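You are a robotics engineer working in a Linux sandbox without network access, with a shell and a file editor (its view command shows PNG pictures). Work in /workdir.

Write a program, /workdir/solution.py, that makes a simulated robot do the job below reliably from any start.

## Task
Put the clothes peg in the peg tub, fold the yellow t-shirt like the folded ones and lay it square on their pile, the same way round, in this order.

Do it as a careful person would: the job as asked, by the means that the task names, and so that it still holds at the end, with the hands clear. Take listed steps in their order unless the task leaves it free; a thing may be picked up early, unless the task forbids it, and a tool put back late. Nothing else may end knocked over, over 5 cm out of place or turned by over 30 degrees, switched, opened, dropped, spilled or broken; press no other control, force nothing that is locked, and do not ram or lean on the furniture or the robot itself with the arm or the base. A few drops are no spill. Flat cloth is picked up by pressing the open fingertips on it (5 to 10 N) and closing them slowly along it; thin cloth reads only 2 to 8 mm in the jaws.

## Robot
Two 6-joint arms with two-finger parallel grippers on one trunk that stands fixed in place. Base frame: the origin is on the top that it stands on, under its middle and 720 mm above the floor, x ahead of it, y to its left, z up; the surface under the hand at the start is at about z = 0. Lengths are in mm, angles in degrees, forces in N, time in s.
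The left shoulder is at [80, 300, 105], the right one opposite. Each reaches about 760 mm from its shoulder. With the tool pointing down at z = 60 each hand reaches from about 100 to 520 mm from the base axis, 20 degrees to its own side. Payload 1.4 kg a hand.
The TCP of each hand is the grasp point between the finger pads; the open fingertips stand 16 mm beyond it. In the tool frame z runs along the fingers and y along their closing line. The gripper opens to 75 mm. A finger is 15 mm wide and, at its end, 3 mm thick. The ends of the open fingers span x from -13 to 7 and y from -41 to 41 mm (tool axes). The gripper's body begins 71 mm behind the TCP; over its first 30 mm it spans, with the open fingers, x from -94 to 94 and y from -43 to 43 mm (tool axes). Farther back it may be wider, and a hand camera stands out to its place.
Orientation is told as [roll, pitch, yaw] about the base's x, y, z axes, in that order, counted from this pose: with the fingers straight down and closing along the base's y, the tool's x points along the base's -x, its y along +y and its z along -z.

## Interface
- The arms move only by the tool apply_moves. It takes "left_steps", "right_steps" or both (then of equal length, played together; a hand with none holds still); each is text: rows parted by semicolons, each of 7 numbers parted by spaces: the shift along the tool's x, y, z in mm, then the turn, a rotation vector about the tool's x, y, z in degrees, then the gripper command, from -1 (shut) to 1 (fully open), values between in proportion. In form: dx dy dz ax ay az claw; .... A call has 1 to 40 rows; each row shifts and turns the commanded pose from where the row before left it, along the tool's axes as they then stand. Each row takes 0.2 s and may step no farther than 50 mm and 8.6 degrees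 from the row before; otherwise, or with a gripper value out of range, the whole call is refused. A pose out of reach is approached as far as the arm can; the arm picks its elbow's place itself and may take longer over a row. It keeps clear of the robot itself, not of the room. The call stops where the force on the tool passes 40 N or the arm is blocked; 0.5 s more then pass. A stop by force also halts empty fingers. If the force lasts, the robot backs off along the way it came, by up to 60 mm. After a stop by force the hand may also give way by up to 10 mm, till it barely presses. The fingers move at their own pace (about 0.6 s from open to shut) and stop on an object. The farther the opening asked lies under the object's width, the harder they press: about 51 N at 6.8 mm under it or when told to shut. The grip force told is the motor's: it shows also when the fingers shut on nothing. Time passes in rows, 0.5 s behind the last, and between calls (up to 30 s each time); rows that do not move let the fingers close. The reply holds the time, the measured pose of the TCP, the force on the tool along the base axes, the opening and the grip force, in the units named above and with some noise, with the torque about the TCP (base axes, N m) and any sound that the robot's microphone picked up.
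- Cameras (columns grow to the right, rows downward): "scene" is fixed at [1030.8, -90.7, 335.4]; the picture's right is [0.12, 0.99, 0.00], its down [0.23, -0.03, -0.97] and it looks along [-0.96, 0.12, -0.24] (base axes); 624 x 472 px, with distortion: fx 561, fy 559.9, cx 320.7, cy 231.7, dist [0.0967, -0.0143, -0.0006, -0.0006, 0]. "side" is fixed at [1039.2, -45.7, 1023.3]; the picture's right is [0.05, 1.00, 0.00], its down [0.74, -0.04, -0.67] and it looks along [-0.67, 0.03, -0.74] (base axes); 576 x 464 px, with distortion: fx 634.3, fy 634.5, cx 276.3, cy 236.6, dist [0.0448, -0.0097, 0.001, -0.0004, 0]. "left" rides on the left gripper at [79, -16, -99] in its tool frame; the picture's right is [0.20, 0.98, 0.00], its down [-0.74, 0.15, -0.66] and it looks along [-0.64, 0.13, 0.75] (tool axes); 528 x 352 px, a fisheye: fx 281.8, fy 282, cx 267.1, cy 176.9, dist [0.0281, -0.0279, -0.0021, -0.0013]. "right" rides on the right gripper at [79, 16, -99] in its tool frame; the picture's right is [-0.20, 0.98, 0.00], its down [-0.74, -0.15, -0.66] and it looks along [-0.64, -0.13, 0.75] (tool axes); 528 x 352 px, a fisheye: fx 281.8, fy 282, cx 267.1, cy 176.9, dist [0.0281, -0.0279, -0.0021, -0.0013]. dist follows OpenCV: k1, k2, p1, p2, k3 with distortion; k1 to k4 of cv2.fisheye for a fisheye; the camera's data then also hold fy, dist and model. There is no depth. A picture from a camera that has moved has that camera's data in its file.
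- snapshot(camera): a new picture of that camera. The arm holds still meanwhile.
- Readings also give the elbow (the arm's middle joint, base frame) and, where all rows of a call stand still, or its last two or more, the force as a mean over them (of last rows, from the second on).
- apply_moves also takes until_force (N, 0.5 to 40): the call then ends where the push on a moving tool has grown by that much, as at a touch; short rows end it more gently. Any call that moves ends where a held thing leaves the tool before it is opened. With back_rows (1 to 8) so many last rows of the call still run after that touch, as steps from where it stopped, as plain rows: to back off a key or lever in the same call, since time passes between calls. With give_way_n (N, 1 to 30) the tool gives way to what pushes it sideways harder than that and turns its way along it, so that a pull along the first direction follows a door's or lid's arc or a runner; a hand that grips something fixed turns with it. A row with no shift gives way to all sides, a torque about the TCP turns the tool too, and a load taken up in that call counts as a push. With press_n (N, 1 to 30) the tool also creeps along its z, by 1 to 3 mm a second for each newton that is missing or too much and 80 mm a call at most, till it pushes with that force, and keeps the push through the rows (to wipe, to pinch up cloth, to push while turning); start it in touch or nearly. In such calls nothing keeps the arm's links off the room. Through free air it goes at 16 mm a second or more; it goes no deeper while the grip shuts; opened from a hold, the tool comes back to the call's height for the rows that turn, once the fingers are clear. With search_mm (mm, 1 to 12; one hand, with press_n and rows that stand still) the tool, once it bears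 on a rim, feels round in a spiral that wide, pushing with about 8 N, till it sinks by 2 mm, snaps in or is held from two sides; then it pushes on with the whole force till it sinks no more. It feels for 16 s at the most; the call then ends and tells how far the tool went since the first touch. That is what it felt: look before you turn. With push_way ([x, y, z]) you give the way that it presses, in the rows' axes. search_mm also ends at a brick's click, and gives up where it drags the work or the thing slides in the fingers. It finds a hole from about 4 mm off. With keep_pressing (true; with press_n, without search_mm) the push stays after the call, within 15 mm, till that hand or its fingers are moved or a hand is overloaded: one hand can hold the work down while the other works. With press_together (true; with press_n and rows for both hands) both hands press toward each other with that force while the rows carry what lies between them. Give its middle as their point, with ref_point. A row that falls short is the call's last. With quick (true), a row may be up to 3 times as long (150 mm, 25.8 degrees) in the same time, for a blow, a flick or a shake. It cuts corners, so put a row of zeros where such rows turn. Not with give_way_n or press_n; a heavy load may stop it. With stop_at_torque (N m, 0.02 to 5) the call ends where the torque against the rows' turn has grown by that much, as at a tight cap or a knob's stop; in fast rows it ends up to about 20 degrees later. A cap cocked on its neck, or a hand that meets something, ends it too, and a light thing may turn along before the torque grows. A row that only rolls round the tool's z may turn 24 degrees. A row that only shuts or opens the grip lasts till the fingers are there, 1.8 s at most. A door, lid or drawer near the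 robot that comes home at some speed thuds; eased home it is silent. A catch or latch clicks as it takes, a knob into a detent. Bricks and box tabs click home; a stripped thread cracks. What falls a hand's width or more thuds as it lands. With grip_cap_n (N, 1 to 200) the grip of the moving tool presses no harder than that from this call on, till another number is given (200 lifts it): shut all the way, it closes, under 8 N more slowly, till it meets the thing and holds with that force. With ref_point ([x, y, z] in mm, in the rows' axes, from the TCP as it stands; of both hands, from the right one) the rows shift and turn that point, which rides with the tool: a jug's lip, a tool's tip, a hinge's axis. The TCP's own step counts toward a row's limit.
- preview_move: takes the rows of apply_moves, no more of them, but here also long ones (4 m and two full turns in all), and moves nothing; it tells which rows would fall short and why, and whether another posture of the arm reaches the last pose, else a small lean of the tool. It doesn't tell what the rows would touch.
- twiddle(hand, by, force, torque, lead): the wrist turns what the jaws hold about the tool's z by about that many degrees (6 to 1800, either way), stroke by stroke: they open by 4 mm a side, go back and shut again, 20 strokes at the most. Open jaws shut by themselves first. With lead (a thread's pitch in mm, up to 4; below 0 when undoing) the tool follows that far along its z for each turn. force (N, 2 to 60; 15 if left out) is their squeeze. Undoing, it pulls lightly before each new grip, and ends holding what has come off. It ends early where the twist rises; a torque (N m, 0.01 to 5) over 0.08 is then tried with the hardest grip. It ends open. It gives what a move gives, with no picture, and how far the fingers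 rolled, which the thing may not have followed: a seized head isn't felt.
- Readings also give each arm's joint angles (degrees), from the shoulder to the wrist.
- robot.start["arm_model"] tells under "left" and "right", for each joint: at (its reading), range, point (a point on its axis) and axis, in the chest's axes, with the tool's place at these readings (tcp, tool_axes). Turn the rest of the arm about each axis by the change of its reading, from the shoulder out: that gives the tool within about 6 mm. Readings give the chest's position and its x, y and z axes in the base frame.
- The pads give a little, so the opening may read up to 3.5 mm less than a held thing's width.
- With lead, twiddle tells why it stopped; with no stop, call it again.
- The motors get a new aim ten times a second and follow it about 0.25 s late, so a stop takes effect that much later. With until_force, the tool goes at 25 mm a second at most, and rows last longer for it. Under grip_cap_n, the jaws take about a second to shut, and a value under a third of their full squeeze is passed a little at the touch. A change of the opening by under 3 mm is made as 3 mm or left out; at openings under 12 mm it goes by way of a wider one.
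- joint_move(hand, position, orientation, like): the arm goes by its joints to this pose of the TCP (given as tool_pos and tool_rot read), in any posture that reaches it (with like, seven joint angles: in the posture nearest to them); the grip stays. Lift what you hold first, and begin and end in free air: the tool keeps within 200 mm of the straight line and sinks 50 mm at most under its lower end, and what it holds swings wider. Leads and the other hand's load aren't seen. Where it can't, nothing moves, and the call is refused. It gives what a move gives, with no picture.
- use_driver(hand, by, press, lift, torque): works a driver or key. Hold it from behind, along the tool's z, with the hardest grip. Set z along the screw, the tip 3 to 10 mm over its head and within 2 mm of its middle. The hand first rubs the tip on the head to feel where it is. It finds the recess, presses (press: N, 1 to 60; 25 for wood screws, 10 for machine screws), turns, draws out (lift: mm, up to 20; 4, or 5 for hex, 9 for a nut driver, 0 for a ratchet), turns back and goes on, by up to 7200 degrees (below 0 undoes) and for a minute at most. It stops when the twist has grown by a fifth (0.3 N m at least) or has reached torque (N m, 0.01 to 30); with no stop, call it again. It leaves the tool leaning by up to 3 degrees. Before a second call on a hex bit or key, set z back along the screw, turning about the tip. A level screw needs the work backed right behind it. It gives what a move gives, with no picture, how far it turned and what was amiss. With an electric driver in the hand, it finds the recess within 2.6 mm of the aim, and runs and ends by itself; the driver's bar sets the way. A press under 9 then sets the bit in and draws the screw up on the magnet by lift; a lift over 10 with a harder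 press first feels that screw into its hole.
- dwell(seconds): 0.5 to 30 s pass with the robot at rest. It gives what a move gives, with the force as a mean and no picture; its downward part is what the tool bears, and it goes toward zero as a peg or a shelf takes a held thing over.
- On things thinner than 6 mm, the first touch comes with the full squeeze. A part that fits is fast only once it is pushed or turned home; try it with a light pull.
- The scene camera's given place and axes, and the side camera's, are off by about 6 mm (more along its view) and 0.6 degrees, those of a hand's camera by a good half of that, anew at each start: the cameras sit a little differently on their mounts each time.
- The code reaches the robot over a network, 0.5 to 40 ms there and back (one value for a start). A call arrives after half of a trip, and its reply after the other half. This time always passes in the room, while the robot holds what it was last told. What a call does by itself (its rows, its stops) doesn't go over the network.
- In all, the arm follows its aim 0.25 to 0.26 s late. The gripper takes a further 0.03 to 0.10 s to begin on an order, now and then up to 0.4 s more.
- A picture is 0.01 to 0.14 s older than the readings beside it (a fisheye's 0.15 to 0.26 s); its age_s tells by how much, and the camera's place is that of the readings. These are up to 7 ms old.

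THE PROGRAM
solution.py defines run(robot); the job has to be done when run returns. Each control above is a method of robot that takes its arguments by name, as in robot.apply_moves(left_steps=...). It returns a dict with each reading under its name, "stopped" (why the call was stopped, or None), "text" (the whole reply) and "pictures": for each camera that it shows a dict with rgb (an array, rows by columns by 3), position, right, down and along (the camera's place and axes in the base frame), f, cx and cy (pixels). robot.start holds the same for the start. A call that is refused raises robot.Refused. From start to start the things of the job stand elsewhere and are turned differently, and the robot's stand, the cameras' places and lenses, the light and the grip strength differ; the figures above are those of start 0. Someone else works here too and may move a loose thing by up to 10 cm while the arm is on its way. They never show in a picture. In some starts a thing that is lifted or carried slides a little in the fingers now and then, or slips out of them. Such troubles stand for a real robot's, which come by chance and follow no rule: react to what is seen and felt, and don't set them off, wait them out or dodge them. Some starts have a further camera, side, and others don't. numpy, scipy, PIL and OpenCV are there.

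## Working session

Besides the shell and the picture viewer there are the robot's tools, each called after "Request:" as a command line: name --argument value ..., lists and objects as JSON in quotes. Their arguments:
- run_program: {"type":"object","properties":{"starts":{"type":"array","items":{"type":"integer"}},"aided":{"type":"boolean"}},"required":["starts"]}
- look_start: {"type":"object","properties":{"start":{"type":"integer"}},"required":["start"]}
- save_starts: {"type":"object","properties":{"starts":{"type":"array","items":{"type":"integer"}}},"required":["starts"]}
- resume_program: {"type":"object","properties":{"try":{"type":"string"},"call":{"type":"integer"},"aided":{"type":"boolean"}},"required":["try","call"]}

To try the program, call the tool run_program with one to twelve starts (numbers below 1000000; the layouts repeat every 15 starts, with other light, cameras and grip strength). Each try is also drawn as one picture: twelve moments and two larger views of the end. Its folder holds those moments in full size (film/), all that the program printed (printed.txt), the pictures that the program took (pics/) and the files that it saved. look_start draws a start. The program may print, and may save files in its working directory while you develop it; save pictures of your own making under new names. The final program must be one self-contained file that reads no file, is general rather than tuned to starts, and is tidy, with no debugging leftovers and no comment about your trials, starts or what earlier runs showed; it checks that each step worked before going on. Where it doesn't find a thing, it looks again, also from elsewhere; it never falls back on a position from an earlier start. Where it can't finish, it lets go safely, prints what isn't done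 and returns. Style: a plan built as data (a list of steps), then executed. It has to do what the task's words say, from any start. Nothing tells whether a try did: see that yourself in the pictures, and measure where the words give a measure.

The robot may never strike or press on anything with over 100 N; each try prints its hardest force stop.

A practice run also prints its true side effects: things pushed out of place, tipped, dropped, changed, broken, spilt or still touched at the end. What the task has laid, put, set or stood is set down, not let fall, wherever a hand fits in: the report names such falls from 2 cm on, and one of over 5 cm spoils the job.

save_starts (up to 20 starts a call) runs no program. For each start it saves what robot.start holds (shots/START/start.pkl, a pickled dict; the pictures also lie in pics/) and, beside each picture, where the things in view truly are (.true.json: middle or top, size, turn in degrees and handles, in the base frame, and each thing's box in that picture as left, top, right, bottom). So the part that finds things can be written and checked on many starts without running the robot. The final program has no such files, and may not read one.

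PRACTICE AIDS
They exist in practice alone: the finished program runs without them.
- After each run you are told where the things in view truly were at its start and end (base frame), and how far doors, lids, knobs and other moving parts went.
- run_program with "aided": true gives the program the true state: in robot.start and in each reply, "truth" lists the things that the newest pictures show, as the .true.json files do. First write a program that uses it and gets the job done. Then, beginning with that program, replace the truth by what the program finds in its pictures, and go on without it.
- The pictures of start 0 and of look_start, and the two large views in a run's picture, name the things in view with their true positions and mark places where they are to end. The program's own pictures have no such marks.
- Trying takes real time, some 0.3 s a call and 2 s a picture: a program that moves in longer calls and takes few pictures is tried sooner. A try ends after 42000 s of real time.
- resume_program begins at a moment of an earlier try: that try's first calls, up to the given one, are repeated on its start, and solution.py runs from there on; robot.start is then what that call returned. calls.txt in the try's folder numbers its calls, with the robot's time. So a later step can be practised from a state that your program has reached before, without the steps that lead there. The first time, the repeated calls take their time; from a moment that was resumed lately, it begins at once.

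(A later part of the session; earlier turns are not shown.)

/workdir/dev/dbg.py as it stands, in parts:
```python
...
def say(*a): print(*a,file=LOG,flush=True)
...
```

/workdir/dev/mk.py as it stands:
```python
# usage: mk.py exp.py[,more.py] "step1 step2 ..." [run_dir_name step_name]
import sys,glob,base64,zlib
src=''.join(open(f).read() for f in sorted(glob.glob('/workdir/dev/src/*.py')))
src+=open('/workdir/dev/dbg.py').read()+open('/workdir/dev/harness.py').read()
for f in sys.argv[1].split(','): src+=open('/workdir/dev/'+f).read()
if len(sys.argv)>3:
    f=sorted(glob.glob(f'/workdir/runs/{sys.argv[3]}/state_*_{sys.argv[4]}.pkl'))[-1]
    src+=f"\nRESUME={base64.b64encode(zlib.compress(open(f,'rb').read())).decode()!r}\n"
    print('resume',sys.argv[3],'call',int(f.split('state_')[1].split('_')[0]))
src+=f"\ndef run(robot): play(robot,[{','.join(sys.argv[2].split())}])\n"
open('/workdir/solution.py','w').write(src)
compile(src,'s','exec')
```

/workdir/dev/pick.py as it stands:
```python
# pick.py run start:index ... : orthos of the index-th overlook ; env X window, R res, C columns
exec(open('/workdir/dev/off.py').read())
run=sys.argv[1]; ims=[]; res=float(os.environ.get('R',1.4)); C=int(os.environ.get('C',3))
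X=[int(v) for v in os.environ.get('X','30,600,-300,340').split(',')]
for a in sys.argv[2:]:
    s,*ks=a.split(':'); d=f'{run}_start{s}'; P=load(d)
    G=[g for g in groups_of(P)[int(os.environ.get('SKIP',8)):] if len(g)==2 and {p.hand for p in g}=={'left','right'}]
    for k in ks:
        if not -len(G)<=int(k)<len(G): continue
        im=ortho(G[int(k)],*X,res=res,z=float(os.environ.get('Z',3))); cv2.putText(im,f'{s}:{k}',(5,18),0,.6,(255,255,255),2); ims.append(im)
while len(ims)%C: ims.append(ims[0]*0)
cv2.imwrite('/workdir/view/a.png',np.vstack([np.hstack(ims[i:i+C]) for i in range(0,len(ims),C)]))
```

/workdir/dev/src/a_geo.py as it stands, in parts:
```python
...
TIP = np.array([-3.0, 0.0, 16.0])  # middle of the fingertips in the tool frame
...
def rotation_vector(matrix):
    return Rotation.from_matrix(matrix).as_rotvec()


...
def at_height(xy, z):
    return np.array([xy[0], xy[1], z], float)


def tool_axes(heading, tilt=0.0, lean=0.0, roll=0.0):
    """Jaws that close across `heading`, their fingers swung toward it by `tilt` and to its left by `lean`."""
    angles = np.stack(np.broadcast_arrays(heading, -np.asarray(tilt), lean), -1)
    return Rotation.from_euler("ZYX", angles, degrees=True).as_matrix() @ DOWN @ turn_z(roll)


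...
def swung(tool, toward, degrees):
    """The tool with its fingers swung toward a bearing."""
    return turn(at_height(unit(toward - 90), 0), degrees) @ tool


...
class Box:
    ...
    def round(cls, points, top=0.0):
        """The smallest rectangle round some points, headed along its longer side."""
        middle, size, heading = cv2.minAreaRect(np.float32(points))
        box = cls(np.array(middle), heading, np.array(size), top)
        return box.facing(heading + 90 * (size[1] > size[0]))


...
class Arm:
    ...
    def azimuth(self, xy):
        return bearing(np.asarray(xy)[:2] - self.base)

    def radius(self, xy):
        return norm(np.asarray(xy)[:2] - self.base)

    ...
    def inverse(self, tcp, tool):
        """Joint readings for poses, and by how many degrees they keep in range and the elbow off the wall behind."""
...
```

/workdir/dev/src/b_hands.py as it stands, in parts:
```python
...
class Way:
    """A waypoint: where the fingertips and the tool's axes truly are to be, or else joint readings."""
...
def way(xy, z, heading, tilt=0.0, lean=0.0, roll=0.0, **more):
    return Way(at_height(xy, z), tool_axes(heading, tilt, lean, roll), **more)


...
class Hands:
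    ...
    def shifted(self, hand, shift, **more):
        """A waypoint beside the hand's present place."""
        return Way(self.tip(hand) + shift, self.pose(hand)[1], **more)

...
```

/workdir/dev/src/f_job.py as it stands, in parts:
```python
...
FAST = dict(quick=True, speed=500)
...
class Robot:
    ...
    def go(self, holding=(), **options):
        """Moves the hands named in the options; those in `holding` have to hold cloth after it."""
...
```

```bash
cd /workdir && cat dev/mock.py dev/t_mock.py dev/off.py dev/sub.py; X=30,600,-330,380 R=2.1 C=4 python3 dev/pick.py 043 105:1 106:1 107:1 108:1 109:1 110:1 111:1 112:1 113:1 115:1 118:1 119:1
```

```text
# kinematic mock: checks reach and code paths with synthetic silhouettes
exec(open('/workdir/dev/off.py').read())
LAY=[(222,584,101),(256,515,115),(237,533,70),(198,532,85),(244,624,60),(213,570,120),(315,529,81),(285,341,65),(264,559,65),(301,643,73),(177,630,87),(290,500,95),(208,552,111),(345,590,109),(323,239,94)]
ST=pickle.load(open(sorted(glob.glob('/workdir/runs/041_start81/state_*'))[3],'rb'))
class Fake:
    def __init__(s):
        s.A=arms_of('041_start81'); s.pose={h:s.A[h].forward(LOOK)[:2] for h in HANDS}; s.op={h:75. for h in HANDS}; s.t=0; s.worst=[]
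        s.start={**ST['start'],**s.read(),'pictures':{h:dict(rgb=0,position=[0]*3,right=[0]*3,down=[0]*3,along=[0]*3,f=1,cx=1,cy=1) for h in HANDS}}
    def read(s):
        r=dict(text='',stopped=None,clock=s.t)
        for h in HANDS:
            p,R=s.pose[h]; j=np.zeros(7); j[s.A[h].used]=s.A[h].inverse(p,R)[0]
            r.update({h+'_tool_pos':p,h+'_tool_rot':Rotation.from_matrix(R@DOWN).as_euler('xyz',degrees=True),h+'_joint angles':j,h+'_opening':s.op[h]})
        return r
    def apply_moves(s,**k):
        for h in HANDS:
            for row in k.get(h+'_steps','').split(';'):
                if not row.strip(): continue
                v=np.array(row.split(),float); p,R=s.pose[h]; j0=s.A[h].inverse(p,R)[0]
                s.pose[h]=p+R@v[:3],R@Rotation.from_rotvec(v[3:6],degrees=True).as_matrix(); s.op[h]=max((v[6]+1)*37.5,2.5)
                j,m=s.A[h].inverse(*s.pose[h]); s.worst.append((float(m),np.abs(j-j0).max()))
        s.t+=0.5+0.2*max(len(k.get(h+'_steps','').split(';')) for h in HANDS); return s.read()
_mv=Hands.move
def mv(self,ways,**k):
    f=sys._getframe(1)
    while f.f_code.co_name in('go','go_both'): f=f.f_back
    self.robot.worst=[]
    for h,L in ways.items():
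        for i,w in enumerate(L):
            if w.tip is None: continue
            tcp=w.tip-w.tool@TIP; p,R=self.arms[h].within_reach(tcp,w.tool); d=norm(p-tcp); a=np.degrees(norm(rotation_vector(R@w.tool.T)))
            if d>3 or a>ANG: print(f'   {f.f_code.co_name} {h} way{i} {I(w.tip)} shift {d:.0f} turn {a:.0f}')
    ok=_mv(self,ways,**k); W=np.array(self.robot.worst)
    if W[:,0].min()<0.5 or W[:,1].max()>30: print('  ',f.f_code.co_name,'margin',round(W[:,0].min()),'jump',round(W[:,1].max()))
    return ok
Hands.move=mv; ANG=float(os.environ.get('ANG',12))
def synth(job,poly):
    global coloured
    m=filled(poly)&(GRID[...,0]<front(job)+10); coloured=lambda *a,**k:(m,~m); return Cloth([],job.table,job.pile)
def mock(i):
    x,y,yaw=LAY[i]; job=Robot(Fake()); job.hands.mounts=ST['mounts']
    for h in HANDS: job.hands.arms[h].errors=ST['errors'][h]
    job.hands.picture=lambda h:None
    f={1:490,7:490,14:490,10:440}.get(i,540); r={1:-415,7:-615,14:-615}.get(i,-365)
    job.pile=Box(np.array([x,y],float),yaw-90,np.array([244.,215]),62); job.table=Box(np.array([(f-100)/2,(800+r)/2]),0,np.array([f+100,800.-r]))
    job.tub=Box(job.table.corners(-62)[1],0,np.array([105.,105]),50)
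    job.middle=next((y for y in np.r_[0:-200:-10.0] if job.pile.outside(POINTS + [90, y]).min() > 20), -200.0)
    return job
def rect(fr,a,b,w): return fr.point(np.array([a,a,b,b]),np.array([-w,w,w,-w]))
exec(open('/workdir/dev/mock.py').read())
for i in map(int,sys.argv[1:]):
    job=mock(i); print('layout',i)
    y=clear_line(job); job.go_both([level_pair(job,350,y,420,560)],**FAST); lay_shoulders_first(job); job.overlook()
    fr=Box(np.array([230,y+20.]),-8,np.zeros(2)); lay_by_shoulders(job,synth(job,fr.point(*OUTLINE.T)),fr)
    job.go_both([level_pair(job,400,job.middle,300,376,95)],**FAST); draw_on(job,job.middle,376,LENGTH-69,None,(95,128),125); x=job.hands.tip('left')[0]-55
    fr=Box(np.array([x,job.middle]),0,np.zeros(2)); print(' collar',round(x))
    job.cloth=lambda *a,**k:(job.overlook(),synth(job,poly))[1]
    poly=fr.point(*OUTLINE.T); job.shirt=flat_frame(job,job.cloth(),fr); fetch_hem(job); end=min(LENGTH,table_end(job,fr)-20 if LENGTH-table_end(job,fr)>28 else 999)
    poly=fr.point(*np.minimum(OUTLINE,[end,999]).T); fold_corners(job); fold_sleeves(job)
    poly=rect(fr,0,end,100); fold_in_half(job)
    p=Box(np.array([x+120+np.clip(min(275,front(job)-150)-x-120,45,100),job.middle]),0,np.array([240,210.])); poly=p.corners(); turn_over(job,'left' if i in (4,6,13) else 'right'); e=job.hands.tip('left' if i in (4,6,13) else 'right')
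    p.middle=e[:2]-[0,125]; print(' pack',I(p.middle)); poly=p.corners(); _c=course; L=[]
    def course(*a): r=_c(*a); L.append((a[2:],r)); return r
    lay_on_pile(job); course=_c; print(' along,bend',L[-1][0],'err',round(L[-1][1][1][-1].heading-job.pile.heading),'gap',round(min(q.outside([60,300]) for q in L[-1][1][1])),' t',round(job.hands.robot.t))
import glob,pickle,sys,os
exec(''.join(open(f).read() for f in sorted(glob.glob('/workdir/dev/src/*.py'))))
def load(run):
    d=pickle.load(open(f'/workdir/runs/{run}/rec.pkl','rb')); pics=[]
    for s in d['pics']:
        p=Picture.__new__(Picture); p.__dict__=s; pics.append(p)
    return pics
def ortho(pics,x0=40,x1=640,y0=-340,y1=340,z=3,res=1.0,marks=True,each=False):
    X,Y=np.meshgrid(np.arange(x0,x1,res),np.arange(y0,y1,res),indexing='ij'); P=np.dstack([X,Y,np.full(X.shape,z)])
    out=np.zeros((*X.shape,3),np.uint8); best=np.full(X.shape,1e9)
    for p in pics:
        px=np.float32(p.project(P)); s=cv2.remap(np.float32(p.free),px,None,cv2.INTER_LINEAR)>.99
        d=np.linalg.norm(P-p.position,axis=-1); d=d*d/(p.position[2]-z); s&=d<best; best[s]=d[s]
        out[s]=cv2.remap(p.rgb,px,None,cv2.INTER_CUBIC)[s]
    im=out[...,::-1].copy(); c=lambda q:(int((q[1]-y0)/res),int((q[0]-x0)/res))
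    for x in range(0,701,100):
        for y in range(-700,801,100): cv2.circle(im,c((x,y)),2,(255,255,255) if x!=300 and y else (0,0,0),-1)
    t=getattr(pics[-1],'truth',{}).get('yellow t-shirt')
    if t and marks:
        for i,q in enumerate(t['own_corners']+[t['neck']]): cv2.circle(im,c(q),3,(0,0,255),-1); cv2.putText(im,str(i),c(q),0,.5,(0,0,255))
    return im
def groups_of(p):
    G=[]
    for q in p:
        if G and q.call==G[-1][-1].call+1: G[-1].append(q)
        else: G.append([q])
    return G
def boxes(run): return {k:Box(**v) for k,v in pickle.load(open(f'/workdir/runs/{run}/rec.pkl','rb'))['boxes'].items()}
I=lambda v:np.round(v).astype(int).tolist()
def draw(im,pts,x0,y0,res,col,closed=True): cv2.polylines(im,[np.int32(np.c_[(pts[:,1]-y0)/res,(pts[:,0]-x0)/res])],closed,col,1)
def arms_of(run):
    st=pickle.load(open(sorted(glob.glob(f'/workdir/runs/{run}/state_*'))[0],'rb')); A={h:Arm(st['start']['arm_model'][h],np.array(st['start']['chest position'])) for h in HANDS}
    for h in HANDS: A[h].errors=st['errors'][h]
    return A
def sub(f,a,b):
    f='/workdir/dev/src/'+f; s=open(f).read(); assert s.count(a)==1,(f,s.count(a),a); open(f,'w').write(s.replace(a,b))
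def cut(f,start,end,b):
    f='/workdir/dev/src/'+f; s=open(f).read(); i=s.index(start); j=s.index(end,i+1) if end else len(s); open(f,'w').write(s[:i]+b+s[j:])
```

View /workdir/view/a.png

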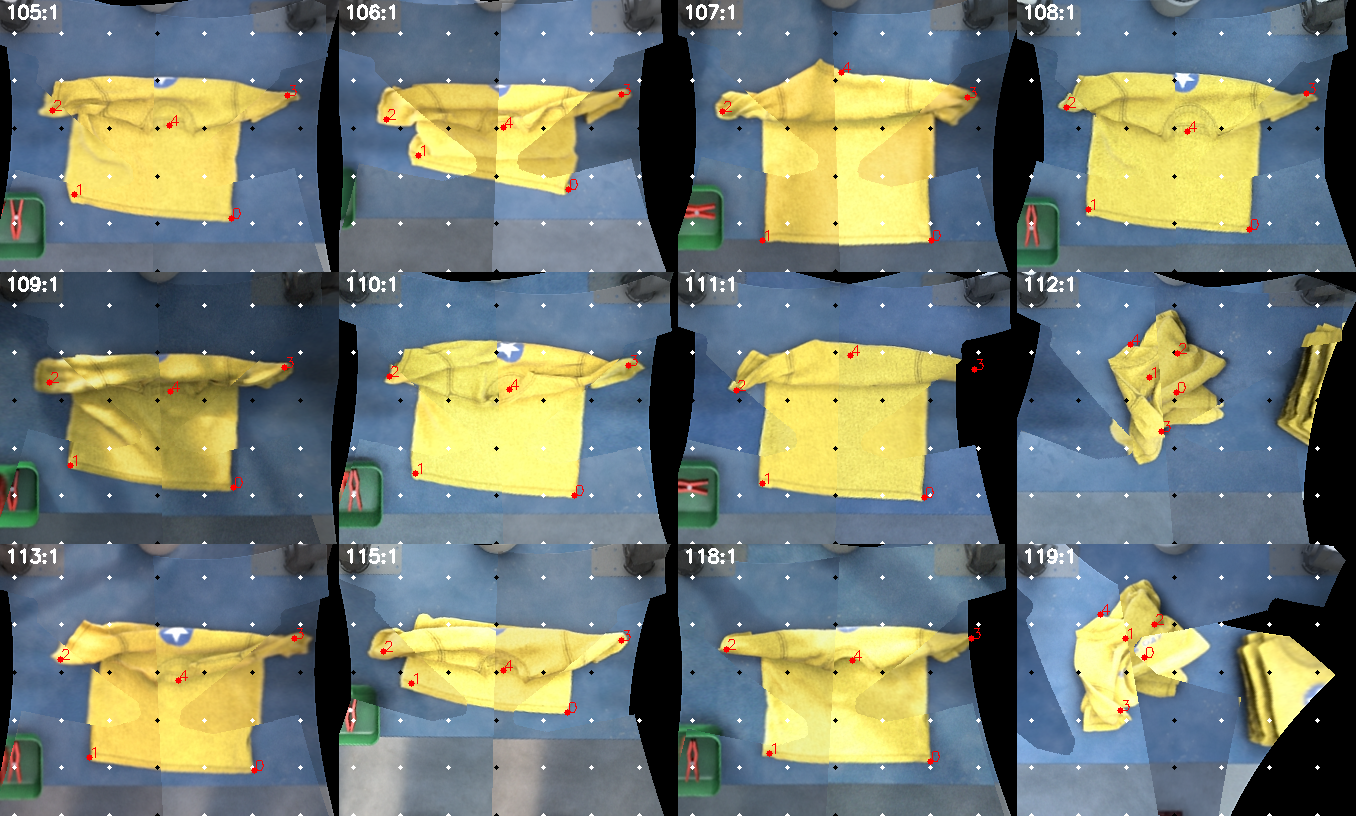

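```bash
cd /workdir && mkdir -p dev/old/src3 && cp dev/src/*.py dev/old/src3/ && cat > dev/x0.py <<'P'
def probe(job):
    H=job.hands; h='right'
    job.go(right=[H.shifted(h,[0,0,100]),way((150,-130),140,60,opening=40)],**FAST)
    p0,R0=H.command[h]
    def ok(w,h=h):
        p0,R0=H.command[h]; tcp=w.tip-w.tool@TIP
        if H.arms[h].inverse(tcp,w.tool)[1]<1: return 'x'
        row=np.r_[R0.T@(tcp-p0),np.degrees(rotation_vector(R0.T@w.tool)),0]
        t=H.robot.preview_move(**{h+'_steps':' '.join(f'{v:.2f}' for v in row)})['text']
        if not SEEN.get(t[:25]): SEEN[t[:25]]=1; say(t[:300])
        return '#' if 'meet' in t else '-' if 'short' in t and 'no row' not in t.lower() else '.'
    for xy in (72,-140),(72,-160),(72,-180),(95,-165),(95,-185),(95,-205),(124,-184),(124,-215):
        az=H.arms[h].azimuth(xy); say(xy,round(H.arms[h].radius(xy)),round(az))
        for sw in -20,-10,0,10,20:
            say('  swing',sw,''.join(ok(Way(at_height(xy,8),swung(tool_axes(hd),az,sw))) for hd in range(-30,196,15)))
SEEN={}
P
python3 dev/mk.py x0.py "probe"
```

```text
(no output)
```

Request:
run_program --starts '[15]' --aided true

```text
start 15: the program ran to its end; ended at 15 s after 598 calls; force stops 0; side effects: none; picture: runs/044_start15/film.png
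truly, at the start (base frame, mm): clothes peg middle [438.0, -93.0, 9.0], turned 17.0 degrees; tub top [285.0, -222.0, 4.0], turned 76.0 degrees; yellow t-shirt middle [300.0, 235.0, 26.0], its own corners (two of the hem, then the upper outer ends) [[351.0, 266.0, 6.0], [332.0, 216.0, 2.0], [285.0, 267.0, 1.0], [324.0, 91.0, 7.0]], the middle of its top edge [266.0, 191.0, 2.0], 21% lying open; peg tub middle [285.0, -222.0, 25.0], turned 76.0 degrees; price sign middle [363.0, -535.0, 48.0], turned 90.0 degrees; coin plate middle [415.0, -535.0, 38.0], turned 90.0 degrees; parts block middle [383.0, -535.0, 24.0], turned 90.0 degrees; centre rod middle [310.0, -535.0, 70.0], turned 90.0 degrees; chute plate middle [475.0, -535.0, 35.0], turned 90.0 degrees; dosing wheel middle [213.0, -535.0, 21.0], turned 90.0 degrees; folded yellow t-shirt middle [216.0, 572.0, 31.0], turned 102.0 degrees; folded yellow t-shirt middle [222.0, 584.0, 52.0], turned 101.0 degrees; folded yellow t-shirt middle [220.0, 579.0, 10.0], turned 99.0 degrees; coin box middle [392.0, -661.0, 51.0], turned 105.0 degrees; domed lid middle [248.0, -665.0, 24.0], turned 90.0 degrees
truly, at the end (base frame, mm): clothes peg middle [438.0, -93.0, 9.0], turned 17.0 degrees; tub top [285.0, -222.0, 4.0], turned 76.0 degrees; yellow t-shirt middle [300.0, 235.0, 26.0], its own corners (two of the hem, then the upper outer ends) [[351.0, 266.0, 6.0], [332.0, 216.0, 2.0], [285.0, 267.0, 1.0], [324.0, 91.0, 7.0]], the middle of its top edge [266.0, 191.0, 2.0], 21% lying open; peg tub middle [285.0, -222.0, 25.0], turned 76.0 degrees; folded yellow t-shirt middle [216.0, 572.0, 31.0], turned 102.0 degrees; folded yellow t-shirt middle [222.0, 584.0, 52.0], turned 101.0 degrees; folded yellow t-shirt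 middle [220.0, 579.0, 10.0], turned 99.0 degrees; dosing wheel middle [213.0, -535.0, 21.0], turned 90.0 degrees
```

```bash
cd /workdir && cut -c1-320 runs/044_start15/log.txt
```

```text
== probe
[1 1s 2+1.6] probe |r [146,-125,143]e[-4,5,3] h61 t1 lv0 F[0,-4,-1] op40.0
(72, -140) 161 86
every row is in reach
right hand would fall short: row 1 (row 1: the arm would meet the robot's body; short by 9.0 mm and 2.0 degrees; no clear posture reaches the last pose from here; it does with the tool turned by [0.0, 14.0, -5.0] degrees about the base axes)
  swing -20 ........##.##...
  swing -10 ................
  swing 0 ........##......
  swing 10 ####...####.####
  swing 20 #####.##########
(72, -160) 141 85
  swing -20 ................
  swing -10 ####....##..####
  swing 0 #####..#########
  swing 10 ################
  swing 20 ###############x
(72, -180) 121 84
  swing -20 ######..########
  swing -10 ################
  swing 0 ################
  swing 10 ################
  swing 20 xx###########xxx
(95, -165) 140 75
  swing -20 ...............#
  swing -10 .......##.....##
  swing 0 ####...#########
  swing 10 ####..##########
  swing 20 xx##############
(95, -185) 120 73
  swing -20 ####...#########
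  swing -10 ####...#########
  swing 0 #####.##########
  swing 10 ################
  swing 20 xxx############x
(95, -205) 101 70
  swing -20 ################
  swing -10 ################
  swing 0 ################
  swing 10 xx##############
  swing 20 xxxxx########xxx
(124, -184) 133 61
  swing -20 ...............x
  swing -10 ......###....##x
  swing 0 #.....#########x
  swing 10 ##...###########
  swing 20 xxx.############
(124, -215) 107 53
  swing -20 ......#########x
  swing -10 .....##########x
  swing 0 ##..###########x
  swing 10 xxx#############
  swing 20 xxxxxx#######xxx
```

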